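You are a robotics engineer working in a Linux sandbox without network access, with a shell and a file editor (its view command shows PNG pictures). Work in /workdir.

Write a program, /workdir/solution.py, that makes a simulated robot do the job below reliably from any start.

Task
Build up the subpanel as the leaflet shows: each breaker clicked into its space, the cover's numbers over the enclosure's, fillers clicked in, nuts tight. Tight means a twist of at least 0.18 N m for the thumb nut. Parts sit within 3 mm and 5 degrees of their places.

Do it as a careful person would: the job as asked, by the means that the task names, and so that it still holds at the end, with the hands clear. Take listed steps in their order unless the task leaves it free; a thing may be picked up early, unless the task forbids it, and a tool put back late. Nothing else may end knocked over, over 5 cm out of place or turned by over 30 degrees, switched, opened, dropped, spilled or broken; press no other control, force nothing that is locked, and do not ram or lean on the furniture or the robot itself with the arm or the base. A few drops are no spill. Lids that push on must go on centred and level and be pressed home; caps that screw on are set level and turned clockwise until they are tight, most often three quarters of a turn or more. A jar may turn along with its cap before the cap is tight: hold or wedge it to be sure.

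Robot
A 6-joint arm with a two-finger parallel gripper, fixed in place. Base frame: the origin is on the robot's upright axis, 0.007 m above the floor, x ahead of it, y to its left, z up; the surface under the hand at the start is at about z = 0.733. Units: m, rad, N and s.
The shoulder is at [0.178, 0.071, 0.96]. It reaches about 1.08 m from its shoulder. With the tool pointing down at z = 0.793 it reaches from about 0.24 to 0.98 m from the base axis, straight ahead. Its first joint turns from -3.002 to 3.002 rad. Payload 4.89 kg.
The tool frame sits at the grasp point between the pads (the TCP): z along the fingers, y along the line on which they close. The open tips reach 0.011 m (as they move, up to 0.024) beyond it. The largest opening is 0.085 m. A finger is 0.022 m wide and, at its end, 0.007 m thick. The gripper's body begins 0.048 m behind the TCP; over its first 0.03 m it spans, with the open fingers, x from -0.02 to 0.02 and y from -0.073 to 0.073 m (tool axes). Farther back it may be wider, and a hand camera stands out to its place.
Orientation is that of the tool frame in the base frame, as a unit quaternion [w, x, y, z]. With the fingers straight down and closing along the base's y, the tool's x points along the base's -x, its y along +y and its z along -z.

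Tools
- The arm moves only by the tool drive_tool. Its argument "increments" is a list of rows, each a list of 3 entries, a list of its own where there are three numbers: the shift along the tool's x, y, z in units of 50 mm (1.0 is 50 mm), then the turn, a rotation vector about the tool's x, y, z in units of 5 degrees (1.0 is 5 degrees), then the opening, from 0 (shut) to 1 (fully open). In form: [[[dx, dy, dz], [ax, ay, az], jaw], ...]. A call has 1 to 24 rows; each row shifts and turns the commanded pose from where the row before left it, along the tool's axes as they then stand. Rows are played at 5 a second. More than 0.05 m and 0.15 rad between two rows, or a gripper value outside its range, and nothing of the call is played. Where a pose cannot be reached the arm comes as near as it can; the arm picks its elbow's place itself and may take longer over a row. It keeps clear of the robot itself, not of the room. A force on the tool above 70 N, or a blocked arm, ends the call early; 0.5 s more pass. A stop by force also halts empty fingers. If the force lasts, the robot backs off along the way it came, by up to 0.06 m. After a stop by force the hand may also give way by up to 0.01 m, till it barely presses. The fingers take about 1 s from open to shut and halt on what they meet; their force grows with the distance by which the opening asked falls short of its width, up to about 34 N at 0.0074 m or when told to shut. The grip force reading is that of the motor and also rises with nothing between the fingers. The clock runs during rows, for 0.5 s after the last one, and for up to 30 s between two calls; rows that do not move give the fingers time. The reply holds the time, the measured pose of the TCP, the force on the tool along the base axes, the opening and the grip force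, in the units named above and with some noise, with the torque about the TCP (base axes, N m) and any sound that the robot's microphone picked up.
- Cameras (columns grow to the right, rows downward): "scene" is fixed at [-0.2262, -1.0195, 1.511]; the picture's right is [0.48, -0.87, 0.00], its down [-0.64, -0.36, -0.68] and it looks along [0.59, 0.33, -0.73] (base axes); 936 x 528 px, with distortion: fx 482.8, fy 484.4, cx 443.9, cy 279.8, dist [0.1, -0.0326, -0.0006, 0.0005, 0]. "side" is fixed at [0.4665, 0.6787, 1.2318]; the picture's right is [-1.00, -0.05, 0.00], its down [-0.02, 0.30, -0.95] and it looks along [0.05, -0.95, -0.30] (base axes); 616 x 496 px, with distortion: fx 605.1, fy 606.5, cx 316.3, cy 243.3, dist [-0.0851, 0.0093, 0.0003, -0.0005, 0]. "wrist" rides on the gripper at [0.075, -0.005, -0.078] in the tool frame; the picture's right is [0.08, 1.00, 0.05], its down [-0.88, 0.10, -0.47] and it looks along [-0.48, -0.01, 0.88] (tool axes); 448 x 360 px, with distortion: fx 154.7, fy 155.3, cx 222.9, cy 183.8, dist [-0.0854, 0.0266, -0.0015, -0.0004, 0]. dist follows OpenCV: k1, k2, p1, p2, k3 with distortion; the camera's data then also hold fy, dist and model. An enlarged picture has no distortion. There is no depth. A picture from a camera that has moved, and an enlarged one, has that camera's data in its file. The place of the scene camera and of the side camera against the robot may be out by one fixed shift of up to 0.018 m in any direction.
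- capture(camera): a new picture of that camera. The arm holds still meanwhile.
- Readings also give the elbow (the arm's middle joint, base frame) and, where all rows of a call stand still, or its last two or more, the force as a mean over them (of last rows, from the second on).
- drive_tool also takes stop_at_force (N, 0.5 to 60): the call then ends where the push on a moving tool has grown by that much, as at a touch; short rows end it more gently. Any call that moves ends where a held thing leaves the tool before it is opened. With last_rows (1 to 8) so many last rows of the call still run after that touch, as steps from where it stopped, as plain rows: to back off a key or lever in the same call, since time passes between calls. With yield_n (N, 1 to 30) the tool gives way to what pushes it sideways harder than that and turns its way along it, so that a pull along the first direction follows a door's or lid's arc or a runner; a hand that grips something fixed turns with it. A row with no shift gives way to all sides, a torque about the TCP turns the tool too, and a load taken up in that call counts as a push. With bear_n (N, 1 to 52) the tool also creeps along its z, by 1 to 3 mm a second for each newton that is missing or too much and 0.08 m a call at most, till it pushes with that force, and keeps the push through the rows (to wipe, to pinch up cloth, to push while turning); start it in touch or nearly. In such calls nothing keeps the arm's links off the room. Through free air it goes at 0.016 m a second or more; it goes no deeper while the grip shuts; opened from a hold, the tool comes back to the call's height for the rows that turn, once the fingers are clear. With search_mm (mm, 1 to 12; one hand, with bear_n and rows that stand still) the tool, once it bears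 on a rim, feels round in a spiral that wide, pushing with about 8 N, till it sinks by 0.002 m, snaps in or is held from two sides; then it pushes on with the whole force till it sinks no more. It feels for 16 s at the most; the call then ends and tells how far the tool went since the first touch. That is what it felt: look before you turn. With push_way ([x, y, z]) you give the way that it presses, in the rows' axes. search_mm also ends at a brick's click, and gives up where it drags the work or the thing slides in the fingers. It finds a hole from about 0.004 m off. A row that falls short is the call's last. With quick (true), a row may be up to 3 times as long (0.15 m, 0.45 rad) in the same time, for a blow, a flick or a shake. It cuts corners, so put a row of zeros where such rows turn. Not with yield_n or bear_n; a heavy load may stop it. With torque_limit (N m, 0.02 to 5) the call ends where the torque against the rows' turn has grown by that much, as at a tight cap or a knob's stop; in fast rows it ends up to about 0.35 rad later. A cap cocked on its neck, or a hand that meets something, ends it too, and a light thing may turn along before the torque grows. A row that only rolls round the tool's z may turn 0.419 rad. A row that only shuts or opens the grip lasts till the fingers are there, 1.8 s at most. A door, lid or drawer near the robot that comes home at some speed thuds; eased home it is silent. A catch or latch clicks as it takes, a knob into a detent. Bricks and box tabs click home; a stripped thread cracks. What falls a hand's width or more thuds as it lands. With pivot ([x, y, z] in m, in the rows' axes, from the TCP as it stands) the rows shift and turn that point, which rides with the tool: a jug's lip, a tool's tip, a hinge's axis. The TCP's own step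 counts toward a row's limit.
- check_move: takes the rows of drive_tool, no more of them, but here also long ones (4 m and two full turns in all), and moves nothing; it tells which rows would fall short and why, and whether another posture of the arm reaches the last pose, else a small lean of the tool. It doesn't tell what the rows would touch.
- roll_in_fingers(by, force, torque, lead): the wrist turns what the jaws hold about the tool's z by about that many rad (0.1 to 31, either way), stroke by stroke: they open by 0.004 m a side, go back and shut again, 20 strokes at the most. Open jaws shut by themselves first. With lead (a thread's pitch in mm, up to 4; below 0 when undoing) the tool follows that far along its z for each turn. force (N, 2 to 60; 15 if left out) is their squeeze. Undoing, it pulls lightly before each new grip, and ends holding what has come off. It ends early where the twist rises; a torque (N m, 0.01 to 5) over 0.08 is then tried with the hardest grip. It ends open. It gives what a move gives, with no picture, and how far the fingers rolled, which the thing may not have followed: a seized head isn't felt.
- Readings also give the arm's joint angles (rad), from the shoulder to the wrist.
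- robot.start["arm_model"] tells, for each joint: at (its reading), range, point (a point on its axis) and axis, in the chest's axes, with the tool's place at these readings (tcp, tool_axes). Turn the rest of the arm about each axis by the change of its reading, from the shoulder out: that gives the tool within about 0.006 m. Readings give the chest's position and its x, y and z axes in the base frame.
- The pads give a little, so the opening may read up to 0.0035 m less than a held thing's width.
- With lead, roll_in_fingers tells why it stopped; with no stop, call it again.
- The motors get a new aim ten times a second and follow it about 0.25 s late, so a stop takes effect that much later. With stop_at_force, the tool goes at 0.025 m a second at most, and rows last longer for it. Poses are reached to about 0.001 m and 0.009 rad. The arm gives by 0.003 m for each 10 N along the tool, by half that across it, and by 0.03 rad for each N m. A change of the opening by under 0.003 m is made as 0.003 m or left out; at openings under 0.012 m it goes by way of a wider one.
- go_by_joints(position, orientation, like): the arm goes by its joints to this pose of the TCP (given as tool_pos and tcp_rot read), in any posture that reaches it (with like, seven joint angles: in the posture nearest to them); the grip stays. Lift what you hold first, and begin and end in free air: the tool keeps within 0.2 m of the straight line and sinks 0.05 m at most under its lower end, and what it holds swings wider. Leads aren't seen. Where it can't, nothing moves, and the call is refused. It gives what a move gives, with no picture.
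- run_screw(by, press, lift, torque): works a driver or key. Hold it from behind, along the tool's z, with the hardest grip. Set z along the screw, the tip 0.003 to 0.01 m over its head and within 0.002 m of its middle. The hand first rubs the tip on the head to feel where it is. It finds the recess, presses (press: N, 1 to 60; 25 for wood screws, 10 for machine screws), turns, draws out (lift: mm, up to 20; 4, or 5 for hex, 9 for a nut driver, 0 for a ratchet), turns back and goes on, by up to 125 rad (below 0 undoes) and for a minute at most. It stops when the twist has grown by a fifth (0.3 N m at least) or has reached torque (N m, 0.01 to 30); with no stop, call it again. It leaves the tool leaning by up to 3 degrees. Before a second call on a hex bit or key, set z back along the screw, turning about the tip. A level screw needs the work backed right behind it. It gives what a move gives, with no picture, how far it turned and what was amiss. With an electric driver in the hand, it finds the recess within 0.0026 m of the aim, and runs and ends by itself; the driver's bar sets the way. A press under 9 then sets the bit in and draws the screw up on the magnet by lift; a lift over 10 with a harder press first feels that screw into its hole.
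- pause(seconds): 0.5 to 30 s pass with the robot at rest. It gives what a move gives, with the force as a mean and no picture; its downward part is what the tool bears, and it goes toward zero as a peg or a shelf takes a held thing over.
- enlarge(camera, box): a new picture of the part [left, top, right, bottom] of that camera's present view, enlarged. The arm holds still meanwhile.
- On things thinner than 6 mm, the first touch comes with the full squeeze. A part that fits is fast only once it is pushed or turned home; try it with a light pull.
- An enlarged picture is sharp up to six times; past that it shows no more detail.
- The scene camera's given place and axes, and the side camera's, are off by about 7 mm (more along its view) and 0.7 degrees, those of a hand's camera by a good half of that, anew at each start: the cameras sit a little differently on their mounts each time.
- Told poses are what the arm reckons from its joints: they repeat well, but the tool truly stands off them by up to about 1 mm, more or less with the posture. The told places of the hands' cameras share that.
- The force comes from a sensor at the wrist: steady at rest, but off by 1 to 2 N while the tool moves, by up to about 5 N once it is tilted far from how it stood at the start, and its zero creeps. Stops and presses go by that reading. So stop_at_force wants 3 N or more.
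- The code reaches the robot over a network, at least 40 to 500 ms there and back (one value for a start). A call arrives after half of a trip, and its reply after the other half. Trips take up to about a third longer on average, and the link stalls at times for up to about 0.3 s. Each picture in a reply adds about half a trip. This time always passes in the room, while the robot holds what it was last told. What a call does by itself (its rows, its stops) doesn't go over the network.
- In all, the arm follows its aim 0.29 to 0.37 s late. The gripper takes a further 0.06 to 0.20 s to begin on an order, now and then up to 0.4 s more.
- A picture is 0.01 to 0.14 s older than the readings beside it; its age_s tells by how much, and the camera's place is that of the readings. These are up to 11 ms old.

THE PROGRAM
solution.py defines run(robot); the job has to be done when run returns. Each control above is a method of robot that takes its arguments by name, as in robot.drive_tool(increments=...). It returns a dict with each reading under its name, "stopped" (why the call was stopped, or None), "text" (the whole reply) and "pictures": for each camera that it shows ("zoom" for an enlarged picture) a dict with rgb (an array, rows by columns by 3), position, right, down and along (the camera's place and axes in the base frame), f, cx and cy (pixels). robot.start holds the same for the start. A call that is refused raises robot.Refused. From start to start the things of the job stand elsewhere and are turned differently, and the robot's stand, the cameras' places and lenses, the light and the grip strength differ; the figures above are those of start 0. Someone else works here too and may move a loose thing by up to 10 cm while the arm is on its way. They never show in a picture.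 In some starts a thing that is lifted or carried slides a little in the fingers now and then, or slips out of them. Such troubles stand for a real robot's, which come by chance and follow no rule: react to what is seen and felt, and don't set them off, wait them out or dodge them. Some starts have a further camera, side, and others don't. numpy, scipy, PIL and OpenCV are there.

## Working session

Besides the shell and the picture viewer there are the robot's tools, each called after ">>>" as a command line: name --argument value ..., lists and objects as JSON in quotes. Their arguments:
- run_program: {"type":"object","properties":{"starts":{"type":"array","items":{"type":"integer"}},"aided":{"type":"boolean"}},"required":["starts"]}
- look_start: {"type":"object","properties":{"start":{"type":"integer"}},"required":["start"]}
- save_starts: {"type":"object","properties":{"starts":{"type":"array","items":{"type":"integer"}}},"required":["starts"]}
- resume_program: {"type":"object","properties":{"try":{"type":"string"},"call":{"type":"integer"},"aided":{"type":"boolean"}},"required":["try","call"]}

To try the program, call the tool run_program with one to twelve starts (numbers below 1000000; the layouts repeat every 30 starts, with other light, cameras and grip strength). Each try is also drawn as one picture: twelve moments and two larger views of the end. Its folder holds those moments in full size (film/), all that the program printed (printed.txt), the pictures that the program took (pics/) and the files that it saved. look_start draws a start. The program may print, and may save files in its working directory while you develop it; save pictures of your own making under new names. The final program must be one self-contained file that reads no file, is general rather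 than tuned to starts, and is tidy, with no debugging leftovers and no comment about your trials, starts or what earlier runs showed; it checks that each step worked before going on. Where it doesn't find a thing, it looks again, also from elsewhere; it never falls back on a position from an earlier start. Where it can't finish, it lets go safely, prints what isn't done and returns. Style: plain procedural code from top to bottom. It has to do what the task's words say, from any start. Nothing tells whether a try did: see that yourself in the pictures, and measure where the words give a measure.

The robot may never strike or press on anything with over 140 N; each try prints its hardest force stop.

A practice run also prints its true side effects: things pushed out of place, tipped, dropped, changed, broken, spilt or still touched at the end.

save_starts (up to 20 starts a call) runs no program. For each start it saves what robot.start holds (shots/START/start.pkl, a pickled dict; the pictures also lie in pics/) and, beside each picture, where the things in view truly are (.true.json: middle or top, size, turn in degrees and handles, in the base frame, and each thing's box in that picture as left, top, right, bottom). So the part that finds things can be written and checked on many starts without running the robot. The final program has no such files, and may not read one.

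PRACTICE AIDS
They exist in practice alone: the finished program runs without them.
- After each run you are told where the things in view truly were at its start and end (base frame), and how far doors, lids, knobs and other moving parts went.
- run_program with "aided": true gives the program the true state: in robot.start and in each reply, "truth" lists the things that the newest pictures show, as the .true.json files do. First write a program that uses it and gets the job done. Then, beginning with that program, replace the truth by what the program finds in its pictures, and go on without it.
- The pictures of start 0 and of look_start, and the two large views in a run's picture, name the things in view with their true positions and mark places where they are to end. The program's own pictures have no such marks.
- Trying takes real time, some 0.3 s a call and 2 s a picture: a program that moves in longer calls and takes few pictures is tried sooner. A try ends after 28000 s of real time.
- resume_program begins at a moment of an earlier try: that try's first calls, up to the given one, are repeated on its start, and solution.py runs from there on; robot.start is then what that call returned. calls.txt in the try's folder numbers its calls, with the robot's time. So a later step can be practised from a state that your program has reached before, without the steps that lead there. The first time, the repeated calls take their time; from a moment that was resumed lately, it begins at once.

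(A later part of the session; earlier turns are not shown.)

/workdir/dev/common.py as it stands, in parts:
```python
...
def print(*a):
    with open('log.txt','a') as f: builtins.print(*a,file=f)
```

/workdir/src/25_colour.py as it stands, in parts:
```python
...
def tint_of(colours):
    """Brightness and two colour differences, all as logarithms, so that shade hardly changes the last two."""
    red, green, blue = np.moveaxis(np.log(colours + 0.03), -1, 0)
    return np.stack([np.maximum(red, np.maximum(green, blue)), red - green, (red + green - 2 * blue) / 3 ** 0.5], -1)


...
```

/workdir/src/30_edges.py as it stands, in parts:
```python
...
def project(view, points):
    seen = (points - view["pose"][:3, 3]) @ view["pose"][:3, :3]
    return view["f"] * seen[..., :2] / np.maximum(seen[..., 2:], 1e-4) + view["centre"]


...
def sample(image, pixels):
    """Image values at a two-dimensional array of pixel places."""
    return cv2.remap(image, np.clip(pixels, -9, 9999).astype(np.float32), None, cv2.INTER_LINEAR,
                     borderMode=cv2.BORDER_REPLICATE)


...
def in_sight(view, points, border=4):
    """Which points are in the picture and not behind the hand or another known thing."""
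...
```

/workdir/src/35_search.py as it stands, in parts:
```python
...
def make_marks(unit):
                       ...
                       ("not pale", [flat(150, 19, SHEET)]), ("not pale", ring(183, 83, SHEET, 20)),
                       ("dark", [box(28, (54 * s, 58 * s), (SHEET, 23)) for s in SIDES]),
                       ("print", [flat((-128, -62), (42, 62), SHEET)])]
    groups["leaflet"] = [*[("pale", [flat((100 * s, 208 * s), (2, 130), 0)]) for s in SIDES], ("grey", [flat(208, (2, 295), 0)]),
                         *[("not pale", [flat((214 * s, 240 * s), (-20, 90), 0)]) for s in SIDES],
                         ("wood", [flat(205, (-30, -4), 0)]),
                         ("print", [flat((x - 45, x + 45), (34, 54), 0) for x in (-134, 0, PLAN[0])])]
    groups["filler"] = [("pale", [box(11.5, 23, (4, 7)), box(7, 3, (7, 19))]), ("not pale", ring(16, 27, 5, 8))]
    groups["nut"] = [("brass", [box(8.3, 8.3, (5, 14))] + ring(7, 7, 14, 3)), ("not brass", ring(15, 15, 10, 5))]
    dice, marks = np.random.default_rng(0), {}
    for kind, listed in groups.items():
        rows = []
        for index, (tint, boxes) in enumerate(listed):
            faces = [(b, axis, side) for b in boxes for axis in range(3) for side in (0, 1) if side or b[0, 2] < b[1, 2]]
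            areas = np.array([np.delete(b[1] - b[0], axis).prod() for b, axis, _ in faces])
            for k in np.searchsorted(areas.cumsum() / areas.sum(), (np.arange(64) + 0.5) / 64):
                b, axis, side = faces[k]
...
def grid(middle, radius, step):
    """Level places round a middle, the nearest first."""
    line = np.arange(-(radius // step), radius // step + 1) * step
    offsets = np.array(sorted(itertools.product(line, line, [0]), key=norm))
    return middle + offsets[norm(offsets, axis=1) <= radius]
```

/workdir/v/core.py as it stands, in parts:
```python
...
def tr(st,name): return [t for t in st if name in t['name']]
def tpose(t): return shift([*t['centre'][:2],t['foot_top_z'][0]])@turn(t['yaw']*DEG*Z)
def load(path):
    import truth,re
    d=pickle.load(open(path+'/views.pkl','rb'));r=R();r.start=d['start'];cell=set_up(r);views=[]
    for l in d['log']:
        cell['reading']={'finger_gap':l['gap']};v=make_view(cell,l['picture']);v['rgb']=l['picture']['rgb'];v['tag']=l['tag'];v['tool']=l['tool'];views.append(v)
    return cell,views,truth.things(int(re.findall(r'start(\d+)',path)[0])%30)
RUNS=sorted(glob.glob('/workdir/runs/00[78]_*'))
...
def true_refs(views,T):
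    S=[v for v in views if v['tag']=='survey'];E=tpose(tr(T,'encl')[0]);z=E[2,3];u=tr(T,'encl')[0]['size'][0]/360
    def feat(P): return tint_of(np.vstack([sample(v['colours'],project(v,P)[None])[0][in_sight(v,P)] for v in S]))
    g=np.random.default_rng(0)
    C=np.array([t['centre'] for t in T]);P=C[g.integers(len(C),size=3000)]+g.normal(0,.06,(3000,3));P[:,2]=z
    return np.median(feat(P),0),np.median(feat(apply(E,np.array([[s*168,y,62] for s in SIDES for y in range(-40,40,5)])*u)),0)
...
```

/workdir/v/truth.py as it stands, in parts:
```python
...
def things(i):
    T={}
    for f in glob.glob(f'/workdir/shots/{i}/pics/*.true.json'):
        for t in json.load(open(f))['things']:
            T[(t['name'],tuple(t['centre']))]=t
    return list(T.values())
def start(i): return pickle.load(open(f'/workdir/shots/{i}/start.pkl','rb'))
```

```bash
cd /workdir && cat v/truth.py v/util.py v/mont.py dev/mech2.py dev/mech4.py; ls runs; python3 - <<'E'
import json,glob
t=json.load(open(glob.glob('/workdir/shots/0/pics/*scene*.true.json')[0]))
print(type(t)); 
for x in (t if isinstance(t,list) else t['things']): print({k:v for k,v in x.items() if k not in('box',)})
E
```

```text
import json,glob,pickle,numpy as np
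def things(i):
    T={}
    for f in glob.glob(f'/workdir/shots/{i}/pics/*.true.json'):
        for t in json.load(open(f))['things']:
            T[(t['name'],tuple(t['centre']))]=t
    return list(T.values())
def start(i): return pickle.load(open(f'/workdir/shots/{i}/start.pkl','rb'))
import numpy as np,cv2,pickle
from scipy.spatial.transform import Rotation as Rot
def bgr(v,g=1): return np.ascontiguousarray((255*(v['rgb'][...,::-1]/255.)**g).astype(np.uint8))
def mont(ims,cols,out='/workdir/v/a.jpg',sc=1):
    ims=[cv2.resize(i,None,fx=sc,fy=sc,interpolation=cv2.INTER_CUBIC if sc>1 else cv2.INTER_AREA) for i in ims]
    ims=[i if i.ndim==3 else cv2.cvtColor(i,cv2.COLOR_GRAY2BGR) for i in ims]
    H=max(i.shape[0] for i in ims);W=max(i.shape[1] for i in ims)
    M=np.zeros((-(-len(ims)//cols)*H,cols*W,3),np.uint8)
    for k,i in enumerate(ims): M[k//cols*H:k//cols*H+i.shape[0],k%cols*W:k%cols*W+i.shape[1]]=i
    cv2.imwrite(out,M)
def mkview(v,x=np.zeros(6)):
    C=np.c_[v['right'],v['down'],v['along']]
    return dict(rgb=v['rgb'],at=v['position']+C@x[:3],axes=C@Rot.from_rotvec(x[3:6]).as_matrix(),f=v['f'],c=np.array([v['cx'],v['cy']])-.5)
def pr(v,P):
    q=(P-v['at'])@v['axes'];return v['f']*q[...,:2]/q[...,2:]+v['c']
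def rect(v,o,ex,ey,xr,yr,ppm,s=1,g=.6,grid=10):
    """plane picture, nominal mm"""
    X,Y=np.meshgrid(np.arange(xr[0],xr[1],1/ppm),np.arange(yr[1],yr[0],-1/ppm))
    u=pr(v,o+(X[...,None]*ex+Y[...,None]*ey)*s/1000).astype(np.float32)
    im=cv2.remap(bgr(v,g),u[...,0],u[...,1],cv2.INTER_CUBIC)
    for x in range(-(-xr[0]//grid)*grid,xr[1],grid):
        cv2.putText(im,str(x),(int((x-xr[0])*ppm)-8,10),0,.35,(0,255,255),1)
        for y in range(-(-yr[0]//grid)*grid,yr[1],grid):
            cv2.drawMarker(im,(int(round((x-xr[0])*ppm)),int(round((yr[1]-y)*ppm))),(0,255,0),0,4,1)
    for y in range(-(-yr[0]//grid)*grid,yr[1],grid): cv2.putText(im,str(y),(0,int((yr[1]-y)*ppm)+4),0,.35,(0,255,255),1)
    return im
import sys,cv2,numpy as np
out,cols,sc=sys.argv[1],int(sys.argv[2]),float(sys.argv[3])
ims=[cv2.imread(f) for f in sys.argv[4:]]
ims=[cv2.resize(i,None,fx=sc,fy=sc,interpolation=cv2.INTER_CUBIC if sc>1 else cv2.INTER_AREA) for i in ims]
H=max(i.shape[0] for i in ims);W=max(i.shape[1] for i in ims)
rows=-(-len(ims)//cols)
M=np.zeros((rows*H,cols*W,3),np.uint8)
for k,i in enumerate(ims):
    cv2.putText(i,sys.argv[4+k].split('/')[-1][:-4],(3,12),0,.4,(0,255,255),1)
    M[k//cols*H:k//cols*H+i.shape[0],k%cols*W:k%cols*W+i.shape[1]]=i
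cv2.imwrite(out,M)
def run(robot):
    st=pickle.loads(ARM)
    cell=dict(robot=robot,arm=measure_arm(st),correction=np.eye(4),gap=.03)
    take_reading(cell,robot.pause(seconds=.5));cell['aim']=cell['tool']
    u=.376/360;E=shift([.555,.389,.737])@turn(-39*DEG*Z)
    for (x,y,a),idx in (((.401,.317,-116),10),((.512,.23,-106),11)):
        B=shift([x,y,.737])@turn(a*DEG*Z)
        G=shift((7*u+1.5*MM+tip_reach(7*u))*Z)@turn(np.pi*Y)
        if abs(posture_of(cell['arm'],B@G)[5])>2.9 or abs(posture_of(cell['arm'],E@G)[5])>2.9: G=G@turn(np.pi*Z)
        cell['gap']=.025
        go(cell,shift(.13*Z)@B@G);settle(cell,B@G);set_gap(cell,0);say(cell,'grip',B);robot.capture(camera='wrist')
        drive(cell,[shift(.13*Z)@B@G]);take_reading(cell,robot.pause(seconds=.5));say(cell,'lift',B)
        S=E@shift([space_x(idx)*u,0,(RIM+SHEET-5.2)*u]);ref=S@shift(G[:3,3]);o=S@G
        go(cell,shift(.06*Z)@o);settle(cell,shift(.012*Z)@o);robot.capture(camera='wrist')
        if idx==10:
          for dx,dy in ((0,3),(0,2),(0,1),(0,-1),(0,-2),(0,-3)):
            q=S@shift([dx*MM,dy*MM,0])@G
            settle(cell,shift(.012*Z)@q)
            drive(cell,[shift(-.003*Z)@q],step=.002,stop_at_force=3);say(cell,'touch %d %d'%(dx,dy),ref)
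            drive(cell,[shift(.012*Z)@q])
        settle(cell,shift(.012*Z)@o)
        drive(cell,[shift(-.003*Z)@o],step=.002,stop_at_force=4);say(cell,'touch %d'%idx,ref)
        for k in range(24):
            r=drive(cell,[shift(-.0015*Z)@cell['aim']]);say(cell,'p',ref)
            if r['contact_force'][2]>35 or extra(r):break
        for k in range(14):
            r=drive(cell,[shift(.002*Z)@cell['aim']]);say(cell,'u',ref)
            if r['contact_force'][2]<-1.5:break
        drive(cell,[shift(-.002*Z)@cell['aim']])
        set_gap(cell,.025);drive(cell,[shift(.08*Z)@cell['aim']]);r=robot.capture(camera='wrist');print(tr(robot,'filler',r['truth']))
    for (x,y),stud,mode in (((.451,.21),0,0),((.62,.172),2,1)):
        B=shift([x,y,.737])@turn(-39*DEG*Z)
        G=shift((5*u+tip_reach(24*u))*Z)@turn(np.pi*Y)
        if abs(posture_of(cell['arm'],E@G)[5])>1.6: G=G@turn(np.pi*Z)
        cell['gap']=.04
        go(cell,shift(.15*Z)@B@G);settle(cell,B@G);set_gap(cell,0);say(cell,'ngrip',B);robot.capture(camera='wrist')
        drive(cell,[shift(.15*Z)@B@G])
        S=E@shift(np.r_[STUDS[stud],RIM+SHEET]*u);ref=S@shift(G[:3,3]);o=S@G
        go(cell,shift(.08*Z)@o);settle(cell,shift(.022*Z)@o);robot.capture(camera='wrist')
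        if mode==0:
          for dx,dy in ((0,3),(0,2),(0,1),(0,-1),(0,-2),(0,-3),(2,0),(1,0),(-1,0),(-2,0)):
            q=S@shift([dx*MM,dy*MM,0])@G
            settle(cell,shift(.022*Z)@q)
            drive(cell,[shift(-.003*Z)@q],step=.002,stop_at_force=3);say(cell,'touch %d %d'%(dx,dy),ref)
            drive(cell,[shift(.022*Z)@q],stop_at_force=5);say(cell,'  up',ref)
        settle(cell,shift(.022*Z)@o)
        drive(cell,[shift(-.003*Z)@o],step=.002,stop_at_force=4);say(cell,'touch',ref)
        if mode==1:
            r=drive(cell,[cell['aim']]*3,bear_n=8,search_mm=3);say(cell,'search',ref)
        robot.capture(camera='wrist')
        for k in range(14):
            r=take_reading(cell,robot.roll_in_fingers(by=6.28,force=20,torque=.22,lead=1.0));say(cell,'roll',ref)
            if k==0:print(r['text'])
            p=robot.capture(camera='wrist');print([t for t in tr(robot,'nut',p['truth']) if norm(t['centre'][:2]-S[:2,3])<.03])
            if 'twist' in r['text'] and 'rose' in r['text']:break
        print(r['text'])
        cell['aim']=cell['tool'];cell['gap']=.04
        drive(cell,[shift(.08*Z)@cell['aim']])
ARM= b'\x80\x04\x95\xa2\x03\x00\x00\x00\x00\x00\x00}\x94(\x8c\tarm_model\x94}\x94(\x8c\x02at\x94]\x94(G?\xf5\xd5\xb05\xbdQ/G\xbf\x9b\xb2\xfe\xc5m\\\xfbG\x00\x00\x00\x00\x00\x00\x00\x00G?\xfc\xde~\xa5\xf8L\xadG?\xfcq\xd3\xedR~RG?\xf9!Bo\xe7\x18\xa8G?\xf5\xd6l\xf4\x1f!-e\x8c\x05range\x94]\x94(]\x94(G\xc0\x07\xbc\x89\xf4\n(xG@\x07\xbc\x89\xf4\n(xe]\x94(G\xbf\xfa\x87i\xec,\xe4eG?\xffF\xbc\xe8S;\x10e]\x94(G\x00\x00\x00\x00\x00\x00\x00\x00G\x00\x00\x00\x00\x00\x00\x00\x00e]\x94(G?\xa1\xdf\xb98\x9bR\x00G@\x06\xe6\x12\x83\x90B\xd9e]\x94(G\xbf\xf2nC\xaay\xbb\xaeG@\x13\x0f\x1a\x9f\xbev\xc9e]\x94(G\xc0\x07\xbc\x89\xf4\n(xG@\x07\xbc\x89\xf4\n(xe]\x94(G\xc0\x08oD\x91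)\x88\x90G@\x08oD\x91)\x88\x90ee\x8c\x05point\x94]\x94(]\x94(G?\xae\xb8Q\xeb\x85\x1e\xb8G\x00\x00\x00\x00\x00\x00\x00\x00G\x00\x00\x00\x00\x00\x00\x00\x00e]\x94(G\xbf\xb39\xc0\xeb\xed\xfaDG?\x9c\xfa\xac\xd9\xe8>BG\x00\x00\x00\x00\x00\x00\x00\x00e]\x94(G\xbf\xb39\xc0\xeb\xed\xfaDG?\x9c\xfa\xac\xd9\xe8>BG\x00\x00\x00\x00\x00\x00\x00\x00e]\x94(G?\xaa\x02u%F\n\xa6G\xbf\x84\x12\x05\xbc\x01\xa3nG?\xdb/\xecV\xd5\xcf\xabe]\x94(G?\xc0\x8c\xe7\x03\xaf\xb7\xe9G?\xd7g\xa0\xf9\tk\xbaG?\xd6\n\xa6L/\x83{e]\x94(G?tz\xe1G\xae\x14{G?\xd9\x11\x9c\xe0u\xf6\xfdG?\xd6\n\xa6L/\x83{e]\x94(G?\x9a\x1c\xac\x081&\xe9G?\xdfW>\xab6z\x10G?\xcfK\xc6\xa7\xef\x9d\xb2ee\x8c\x04axis\x94]\x94(]\x94(G\x00\x00\x00\x00\x00\x00\x00\x00G\x00\x00\x00\x00\x00\x00\x00\x00G?\xf0\x00\x00\x00\x00\x00\x00e]\x94(G\xbf\xefRT`\xaad\xc3G?\xca3\x9c\x0e\xbe\xdf\xa4G\x00\x00\x00\x00\x00\x00\x00\x00e]\x94(G\x00\x00\x00\x00\x00\x00\x00\x00G\x00\x00\x00\x00\x00\x00\x00\x00G\x00\x00\x00\x00\x00\x00\x00\x00e]\x94(G\xbf\xefRT`\xaad\xc3G?\xca3\x9c\x0e\xbe\xdf\xa4G\x00\x00\x00\x00\x00\x00\x00\x00e]\x94(G?\xefRT`\xaad\xc3G\xbf\xca3\x9c\x0e\xbe\xdf\xa4G\x00\x00\x00\x00\x00\x00\x00\x00e]\x94(G\xbf\xca3\x9c\x0e\xbe\xdf\xa4G\xbf\xefRT`\xaad\xc3G\xbf@bM\xd2\xf1\xa9\xfce]\x94(G\x00\x00\x00\x00\x00\x00\x00\x00G?@bM\xd2\xf1\xa9\xfcG\xbf\xf0\x00\x00\x00\x00\x00\x00ee\x8c\x06slides\x94]\x94(\x89\x89\x89\x89\x89\x89\x89e\x8c\x03tcp\x94]\x94(G?\x9a\x1c\xac\x081&\xe9G?\xdfW>\xab6z\x10G?\xba6\xe2\xeb\x1cC-e\x8c\ttool_axes\x94]\x94(]\x94(G\xbf\xf0\x00\x00\x00\x00\x00\x00G?*6\xe2\xeb\x1cC-G\x00\x00\x00\x00\x00\x00\x00\x00e]\x94(G?*6\xe2\xeb\x1cC-G?\xf0\x00\x00\x00\x00\x00\x00G?@bM\xd2\xf1\xa9\xfce]\x94(G\x00\x00\x00\x00\x00\x00\x00\x00G?@bM\xd2\xf1\xa9\xfcG\xbf\xf0\x00\x00\x00\x00\x00\x00eeu\x8c\x0echest position\x94]\x94(G\x80\x00\x00\x00\x00\x00\x00\x00G?\x1a6\xe2\xeb\x1cC-G?\xee\xb8Q\xeb\x85\x1e\xb8eu.'
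def run(robot):
    st=pickle.loads(ARM)
    cell=dict(robot=robot,arm=measure_arm(st),correction=np.eye(4),gap=0)
    take_reading(cell,robot.pause(seconds=.5));cell['aim']=cell['tool']
    u=.376/360;E=shift([.555,.389,.737])@turn(-39*DEG*Z)
    G=shift((5*u+tip_reach(24*u))*Z)@turn(np.pi*Y)
    S=E@shift(np.r_[STUDS[0],RIM+SHEET]*u)@shift([.001,-.002,0]);ref=S@shift(G[:3,3])
    def at(z,roll):
        p=shift(z*Z)@S@G
        return p@turn((roll-posture_of(cell['arm'],p)[5])*Z)
    def roll(a,step=.3,down=0,**o):
        n=int(np.ceil(abs(a)/step))
        r=take_reading(cell,robot.drive_tool(increments=[[[0,0,down/n/.05],[0,0,a/n/(5*DEG)],cell['gap']/OPEN]]*n,**o))
        cell['aim']=cell['tool'] if r['stopped'] or 'bear_n' in o else cell['aim']@turn(a*Z)@shift(down*Z)
        say(cell,'roll %.2f'%r['joint angles'][6],ref);return r
    set_gap(cell,.036);roll(-4.7,step=.41,down=-.002);set_gap(cell,0)
    for k in range(45):
        r=roll(.12)
        if r['stopped'] or 'heard' in r:break
    set_gap(cell,.036)
    drive(cell,[shift(.08*Z)@cell['aim']]);p=robot.capture(camera='wrist');print([t for t in tr(robot,'nut',p['truth']) if norm(t['centre'][:2]-S[:2,3])<.03])
ARM= b'\x80\x04\x95\xa2\x03\x00\x00\x00\x00\x00\x00}\x94(\x8c\tarm_model\x94}\x94(\x8c\x02at\x94]\x94(G?\xf5\xd5\xb05\xbdQ/G\xbf\x9b\xb2\xfe\xc5m\\\xfbG\x00\x00\x00\x00\x00\x00\x00\x00G?\xfc\xde~\xa5\xf8L\xadG?\xfcq\xd3\xedR~RG?\xf9!Bo\xe7\x18\xa8G?\xf5\xd6l\xf4\x1f!-e\x8c\x05range\x94]\x94(]\x94(G\xc0\x07\xbc\x89\xf4\n(xG@\x07\xbc\x89\xf4\n(xe]\x94(G\xbf\xfa\x87i\xec,\xe4eG?\xffF\xbc\xe8S;\x10e]\x94(G\x00\x00\x00\x00\x00\x00\x00\x00G\x00\x00\x00\x00\x00\x00\x00\x00e]\x94(G?\xa1\xdf\xb98\x9bR\x00G@\x06\xe6\x12\x83\x90B\xd9e]\x94(G\xbf\xf2nC\xaay\xbb\xaeG@\x13\x0f\x1a\x9f\xbev\xc9e]\x94(G\xc0\x07\xbc\x89\xf4\n(xG@\x07\xbc\x89\xf4\n(xe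]\x94(G\xc0\x08oD\x91)\x88\x90G@\x08oD\x91)\x88\x90ee\x8c\x05point\x94]\x94(]\x94(G?\xae\xb8Q\xeb\x85\x1e\xb8G\x00\x00\x00\x00\x00\x00\x00\x00G\x00\x00\x00\x00\x00\x00\x00\x00e]\x94(G\xbf\xb39\xc0\xeb\xed\xfaDG?\x9c\xfa\xac\xd9\xe8>BG\x00\x00\x00\x00\x00\x00\x00\x00e]\x94(G\xbf\xb39\xc0\xeb\xed\xfaDG?\x9c\xfa\xac\xd9\xe8>BG\x00\x00\x00\x00\x00\x00\x00\x00e]\x94(G?\xaa\x02u%F\n\xa6G\xbf\x84\x12\x05\xbc\x01\xa3nG?\xdb/\xecV\xd5\xcf\xabe]\x94(G?\xc0\x8c\xe7\x03\xaf\xb7\xe9G?\xd7g\xa0\xf9\tk\xbaG?\xd6\n\xa6L/\x83{e]\x94(G?tz\xe1G\xae\x14{G?\xd9\x11\x9c\xe0u\xf6\xfdG?\xd6\n\xa6L/\x83{e]\x94(G?\x9a\x1c\xac\x081&\xe9G?\xdfW>\xab6z\x10G?\xcfK\xc6\xa7\xef\x9d\xb2ee\x8c\x04axis\x94]\x94(]\x94(G\x00\x00\x00\x00\x00\x00\x00\x00G\x00\x00\x00\x00\x00\x00\x00\x00G?\xf0\x00\x00\x00\x00\x00\x00e]\x94(G\xbf\xefRT`\xaad\xc3G?\xca3\x9c\x0e\xbe\xdf\xa4G\x00\x00\x00\x00\x00\x00\x00\x00e]\x94(G\x00\x00\x00\x00\x00\x00\x00\x00G\x00\x00\x00\x00\x00\x00\x00\x00G\x00\x00\x00\x00\x00\x00\x00\x00e]\x94(G\xbf\xefRT`\xaad\xc3G?\xca3\x9c\x0e\xbe\xdf\xa4G\x00\x00\x00\x00\x00\x00\x00\x00e]\x94(G?\xefRT`\xaad\xc3G\xbf\xca3\x9c\x0e\xbe\xdf\xa4G\x00\x00\x00\x00\x00\x00\x00\x00e]\x94(G\xbf\xca3\x9c\x0e\xbe\xdf\xa4G\xbf\xefRT`\xaad\xc3G\xbf@bM\xd2\xf1\xa9\xfce]\x94(G\x00\x00\x00\x00\x00\x00\x00\x00G?@bM\xd2\xf1\xa9\xfcG\xbf\xf0\x00\x00\x00\x00\x00\x00ee\x8c\x06slides\x94]\x94(\x89\x89\x89\x89\x89\x89\x89e\x8c\x03tcp\x94]\x94(G?\x9a\x1c\xac\x081&\xe9G?\xdfW>\xab6z\x10G?\xba6\xe2\xeb\x1cC-e\x8c\ttool_axes\x94]\x94(]\x94(G\xbf\xf0\x00\x00\x00\x00\x00\x00G?*6\xe2\xeb\x1cC-G\x00\x00\x00\x00\x00\x00\x00\x00e]\x94(G?*6\xe2\xeb\x1cC-G?\xf0\x00\x00\x00\x00\x00\x00G?@bM\xd2\xf1\xa9\xfce]\x94(G\x00\x00\x00\x00\x00\x00\x00\x00G?@bM\xd2\xf1\xa9\xfcG\xbf\xf0\x00\x00\x00\x00\x00\x00eeu\x8c\x0echest position\x94]\x94(G\x80\x00\x00\x00\x00\x00\x00\x00G?\x1a6\xe2\xeb\x1cC-G?\xee\xb8Q\xeb\x85\x1e\xb8eu.'
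003_start0
004_start0
005_start4
006_start4
007_start0
007_start1
008_start10
008_start12
008_start13
008_start17
008_start2
008_start20
008_start21
008_start22
008_start6
008_start7
009_start6
010_start6
011_start6
012_start6
013_start6
014_start6
<class 'dict'>
{'name': 'subpanel enclosure', 'centre': [0.491, -0.728, 0.774], 'size': [0.374, 0.166, 0.081], 'yaw': -134.0, 'tilt': 0, 'foot_top_z': [0.733, 0.814]}
{'name': 'subpanel cover', 'centre': [0.235, -0.96, 0.746], 'size': [0.374, 0.166, 0.025], 'yaw': -52.0, 'tilt': 0, 'foot_top_z': [0.733, 0.758]}
{'name': 'green breaker', 'centre': [0.694, -0.475, 0.759], 'size': [0.052, 0.075, 0.076], 'yaw': 61.0, 'tilt': 90, 'foot_top_z': [0.733, 0.785]}
{'name': 'red breaker', 'centre': [0.767, -0.535, 0.746], 'size': [0.026, 0.075, 0.076], 'yaw': -156.0, 'tilt': 90, 'foot_top_z': [0.733, 0.759]}
{'name': 'red breaker', 'centre': [0.857, -0.418, 0.746], 'size': [0.026, 0.075, 0.076], 'yaw': 112.0, 'tilt': 90, 'foot_top_z': [0.733, 0.759]}
{'name': 'blue breaker', 'centre': [0.734, -0.308, 0.746], 'size': [0.026, 0.075, 0.076], 'yaw': 113.0, 'tilt': 90, 'foot_top_z': [0.733, 0.759]}
{'name': 'yellow breaker', 'centre': [0.66, -0.178, 0.746], 'size': [0.026, 0.075, 0.076], 'yaw': 160.0, 'tilt': 90, 'foot_top_z': [0.733, 0.759]}
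{'name': 'yellow breaker', 'centre': [0.559, -0.271, 0.746], 'size': [0.026, 0.075, 0.076], 'yaw': 145.0, 'tilt': 90, 'foot_top_z': [0.733, 0.759]}
{'name': 'blue breaker', 'centre': [0.483, -0.436, 0.746], 'size': [0.026, 0.075, 0.076], 'yaw': -64.0, 'tilt': 90, 'foot_top_z': [0.733, 0.759]}
{'name': 'red breaker', 'centre': [0.59, -0.537, 0.771], 'size': [0.026, 0.075, 0.076], 'yaw': 60.0, 'tilt': 0, 'foot_top_z': [0.733, 0.809]}
{'name': 'blue breaker', 'centre': [0.431, -0.542, 0.746], 'size': [0.026, 0.075, 0.076], 'yaw': 31.0, 'tilt': 90, 'foot_top_z': [0.733, 0.759]}
{'name': 'filler plate', 'centre': [0.175, -0.706, 0.743], 'size': [0.026, 0.05, 0.021], 'yaw': -112.0, 'tilt': 0, 'foot_top_z': [0.733, 0.754]}
{'name': 'filler plate', 'centre': [0.315, -0.732, 0.743], 'size': [0.026, 0.05, 0.021], 'yaw': 160.0, 'tilt': 0, 'foot_top_z': [0.733, 0.754]}
{'name': 'thumb nut', 'centre': [0.678, -0.364, 0.74], 'size': [0.026, 0.026, 0.015], 'yaw': -6.0, 'tilt': 0, 'foot_top_z': [0.733, 0.748]}
{'name': 'thumb nut', 'centre': [0.251, -0.724, 0.74], 'size': [0.026, 0.026, 0.015], 'yaw': 177.0, 'tilt': 0, 'foot_top_z': [0.733, 0.748]}
{'name': 'thumb nut', 'centre': [0.244, -0.59, 0.74], 'size': [0.026, 0.026, 0.015], 'yaw': -152.0, 'tilt': 0, 'foot_top_z': [0.733, 0.748]}
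```

View /workdir/start0/pics/000_scene.png

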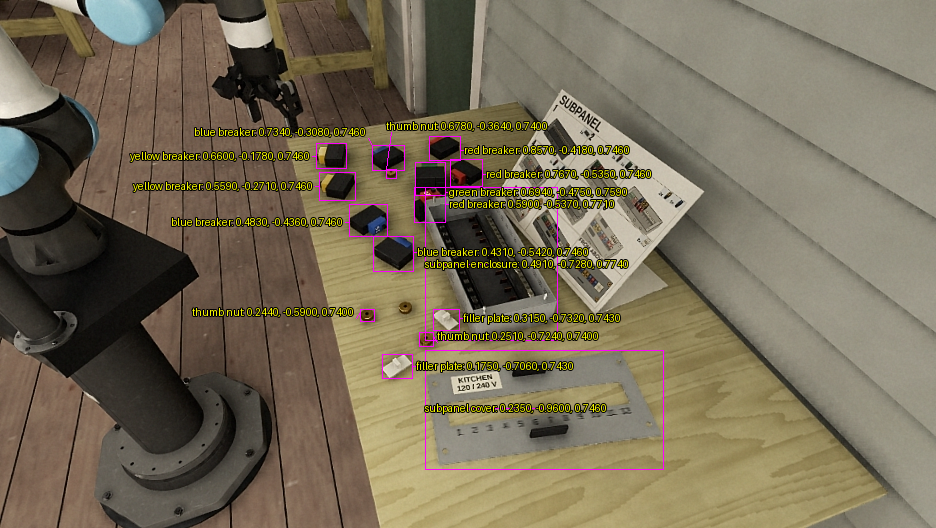

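```bash
cd /workdir/v && cat plan.py && python3 - <<'E'
import truth,collections
c=collections.Counter()
for i in range(30):
    T=truth.things(i)
    for t in T:
        if 'encl' in t['name'] or 'cover' in t['name']: continue
        h=round((t['foot_top_z'][1]-t['foot_top_z'][0])/[x for x in T if 'encl' in x['name']][0]['size'][0]*.36*1000/2)*2
        c[(t['name'] if 'green' in t['name'] or 'breaker' not in t['name'] else 'breaker',t['tilt'],h)]+=1
for k in sorted(c): print(k,c[k])
E
```

```text
import json,glob,pickle,cv2,numpy as np
tiles=[]
for i in range(30):
    T={}
    for f in glob.glob(f'shots/{i}/pics/*.true.json'):
        for t in json.load(open(f))['things']:
            T[(t['name'],tuple(t['centre']))]=t
    d=pickle.load(open(f'shots/{i}/start.pkl','rb'))
    e=[t for t in T.values() if 'encl' in t['name']][0]
    c=[t for t in T.values() if 'cover' in t['name']][0]
    b=[t for t in T.values() if 'breaker' in t['name']]
    r=[np.hypot(*t['centre'][:2]) for t in b]
    print(i,'enc',e['centre'],'r%.2f'%np.hypot(*e['centre'][:2]),e['yaw'],e['size'][0],'z',e['foot_top_z'][0],'cov r%.2f'%np.hypot(*c['centre'][:2]),c['tilt'],'br',len(b),'r %.2f-%.2f'%(min(r),max(r)),[(t['name'][0],t['tilt'],round(t['foot_top_z'][1]-t['foot_top_z'][0],3)) for t in b if t['foot_top_z'][1]-t['foot_top_z'][0]>.056], [(t['name'][:3],t['tilt']) for t in T.values() if t['name'][:3] in('fil','thu') and t['tilt']], set(t['name'] for t in T.values())-{'subpanel enclosure','subpanel cover','red breaker','blue breaker','green breaker','yellow breaker','filler plate','thumb nut'})
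('breaker', 0, 72) 3
('breaker', 0, 74) 4
('breaker', 90, 24) 164
('breaker', 90, 26) 69
('filler plate', 0, 20) 60
('green breaker', 0, 74) 2
('green breaker', 90, 50) 28
('thumb nut', 0, 14) 90
```

```bash
cd /workdir
ls runs/009_start6/pics runs/010_start6/pics runs/011_start6/pics runs/012_start6/pics runs/006_start4/pics| grep -v json | tr '\n' ' '; python3 -c "
import cv2,glob
print([cv2.imread(f).shape for f in sorted(glob.glob('/workdir/runs/007_start0/pics/*zoom*.png'))[:3]])"; python3 v/mont.py v/a.jpg 4 0.7 $(ls runs/006_start4/pics/*zoom*.png | tail -16)
```

```text
runs/006_start4/pics: 000_scene.png 000_side.png 000_wrist.png 005_zoom.png 006_zoom.png 008_zoom.png 011_zoom.png 015_zoom.png 018_zoom.png 019_zoom.png 020_zoom.png 060_zoom.png 063_zoom.png 067_zoom.png 071_zoom.png 072_zoom.png 075_zoom.png 079_zoom.png 083_zoom.png 084_zoom.png 087_zoom.png 091_zoom.png 095_zoom.png 096_zoom.png 099_zoom.png 100_zoom.png 101_zoom.png 102_zoom.png 106_zoom.png 107_zoom.png 108_zoom.png 109_zoom.png 112_zoom.png 113_zoom.png 114_zoom.png 115_zoom.png 116_zoom.png  runs/009_start6/pics: 000_scene.png 000_side.png 000_wrist.png 011_wrist.png 047_wrist.png 069_wrist.png 084_wrist.png  runs/010_start6/pics: 000_scene.png 000_side.png 000_wrist.png 034_wrist.png 044_wrist.png 047_wrist.png 050_wrist.png 055_wrist.png 057_wrist.png 061_wrist.png  runs/011_start6/pics: 062_wrist.png 069_wrist.png 078_wrist.png 124_wrist.png 132_wrist.png 140_wrist.png 154_wrist.png 160_wrist.png 169_wrist.png 210_wrist.png 213_wrist.png 215_wrist.png 217_wrist.png 219_wrist.png 221_wrist.png 223_wrist.png 225_wrist.png 228_wrist.png 230_wrist.png 232_wrist.png 234_wrist.png 236_wrist.png 238_wrist.png 240_wrist.png 248_wrist.png 254_wrist.png 260_wrist.png 262_wrist.png 264_wrist.png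 266_wrist.png 268_wrist.png 270_wrist.png 272_wrist.png 274_wrist.png 277_wrist.png 279_wrist.png 281_wrist.png 283_wrist.png 285_wrist.png 287_wrist.png 289_wrist.png  runs/012_start6/pics: 290_wrist.png [(358, 448, 3), (358, 448, 3), (358, 448, 3)]
```

View /workdir/v/a.jpg

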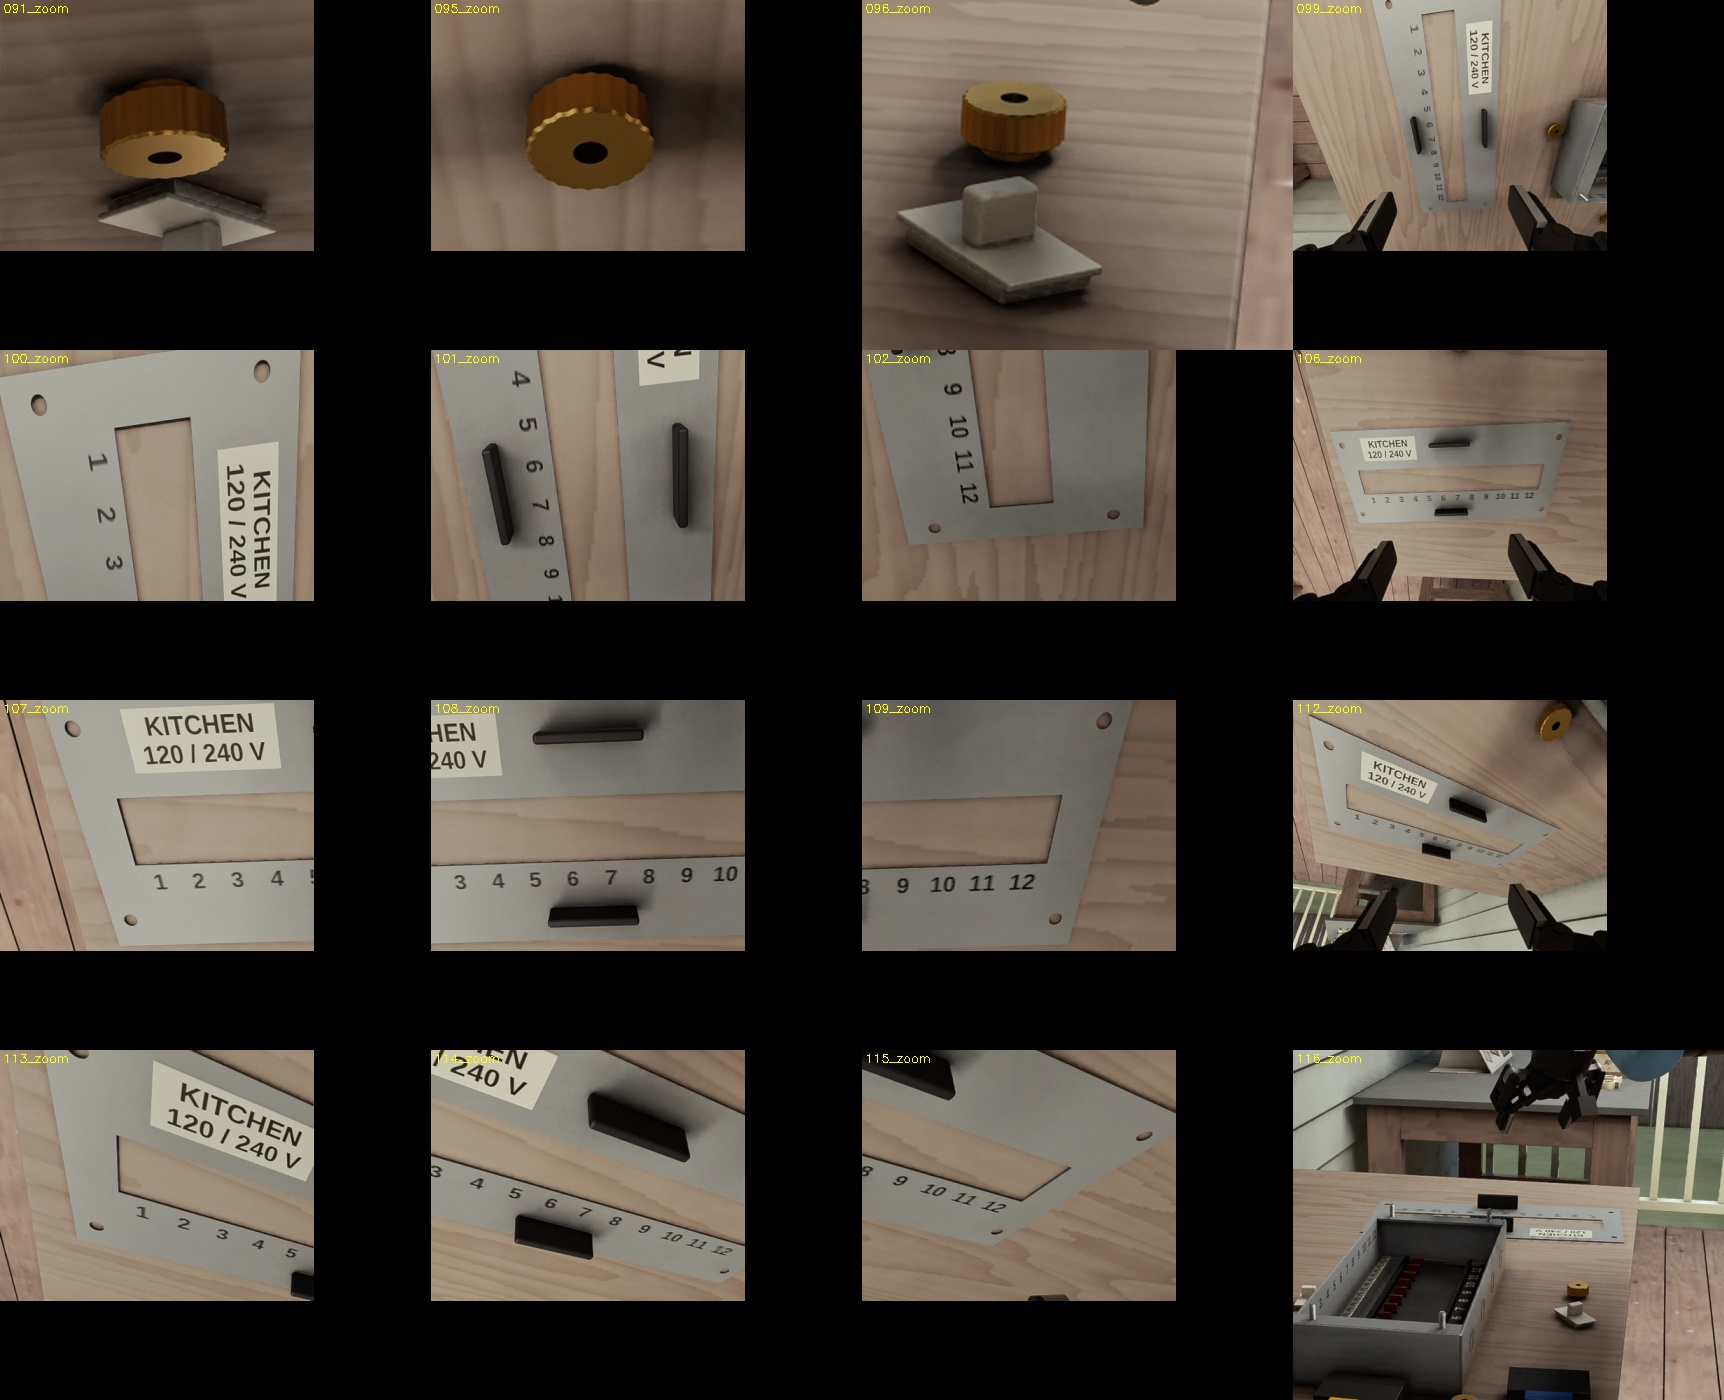

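```bash
cd /workdir && P=runs/006_start4/pics; python3 v/mont.py v/a.jpg 4 0.7 $P/008_zoom.png $P/015_zoom.png $P/019_zoom.png $P/060_zoom.png $P/063_zoom.png $P/067_zoom.png $P/071_zoom.png $P/075_zoom.png runs/009_start6/pics/047_wrist.png runs/010_start6/pics/050_wrist.png runs/011_start6/pics/140_wrist.png runs/011_start6/pics/169_wrist.png
```

```text
(no output)
```

View /workdir/v/a.jpg

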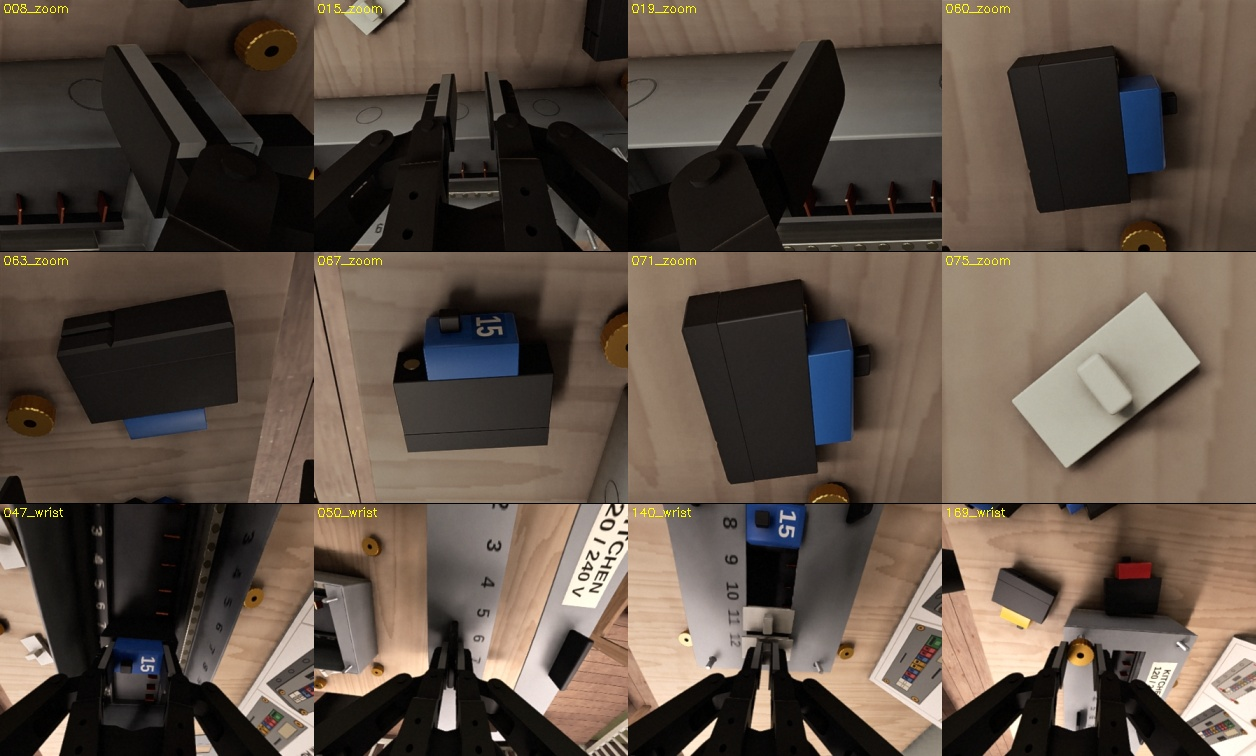

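```bash
cd /workdir && sed -i 's/("brass"/("yellow"/; s/"not brass"/"not yellow"/' src/35_search.py && cd v && export OMP_NUM_THREADS=1 && cat > w1.py <<'E'
from core import *
def typical(views,points):
    tints = tint_of(np.vstack([sample(view["colours"], project(view, points)[None])[0][in_sight(view, points)] for view in views]))
    tints = tints[::len(tints)//1000+1]
    tints=tints[tints[:,0]>np.percentile(tints[:,0],30)]
    return np.median(tints[tints[:,2]>np.percentile(tints[:,2],30)],axis=0)
for p in RUNS:
    cell,views,T=load(p);S=[v for v in views if v['tag']=='survey'];w,g=true_refs(views,T)
    sc=cell['robot'].start['pictures']['scene'];aim=sc['position']+sc['along']*(.74-sc['position'][2])/sc['along'][2]
    E=tpose(tr(T,'encl')[0])
    print(p[-7:],w,g,typical(S,grid(aim,.3,.01))-w,typical(S,grid(E[:3,3],.3,.01))-w,aim-E[:3,3],norm(aim[:2]-[.06,0]).round(2))
E
python3 w1.py
```

```text
_start0 [-0.59  0.12  0.5 ] [-0.52  0.05  0.15] [ 0.2 -0.   0. ] [0.13 0.   0.01] [-0.09  0.05  0.01] 0.75
_start1 [-0.52  0.17  0.2 ] [-0.36  0.01 -0.1 ] [0.07 0.01 0.01] [0.2  0.02 0.02] [ 0.02  0.13 -0.  ] 0.7
start10 [-0.61  0.17  0.36] [-0.52  0.06 -0.01] [0.15 0.   0.02] [0.13 0.01 0.05] [-0.25 -0.04  0.  ] 0.61
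start12 [-0.66  0.22  0.42] [-0.38  0.06  0.11] [0.17 0.03 0.05] [0.22 0.02 0.05] [-0.04  0.11 -0.01] 0.6
start13 [-0.61  0.03  0.21] [-0.44 -0.1  -0.04] [0.09 0.01 0.02] [0.15 0.01 0.02] [-0.04  0.16 -0.01] 0.71
start17 [-0.71  0.06  0.29] [-0.42 -0.   -0.01] [0.15 0.   0.04] [ 0.18 -0.    0.04] [-0.04  0.06 -0.  ] 0.73
_start2 [-1.07  0.08  0.3 ] [-0.79  0.    0.04] [ 0.16 -0.01  0.01] [ 0.17 -0.01  0.04] [-0.05 -0.05 -0.01] 0.74
start20 [-0.78  0.04  0.26] [-0.54 -0.05 -0.05] [0.05 0.01 0.03] [0.12 0.   0.02] [-0.12  0.13  0.01] 0.68
start21 [-0.56  0.31  0.44] [-0.38  0.07  0.15] [0.16 0.04 0.04] [0.24 0.03 0.04] [ 0.05  0.1  -0.01] 0.76
start22 [-0.52  0.12  0.41] [-0.24  0.04  0.02] [0.17 0.   0.05] [0.15 0.01 0.07] [-0.06 -0.04 -0.01] 0.66
_start6 [-0.44  0.23  0.25] [-0.21  0.11  0.03] [0.25 0.02 0.02] [0.28 0.01 0.02] [-0.03 -0.03  0.  ] 0.59
_start7 [-0.5  0.1  0.4] [-0.2   0.01  0.05] [0.14 0.02 0.05] [0.1  0.02 0.06] [-0.02  0.07 -0.01] 0.66
```

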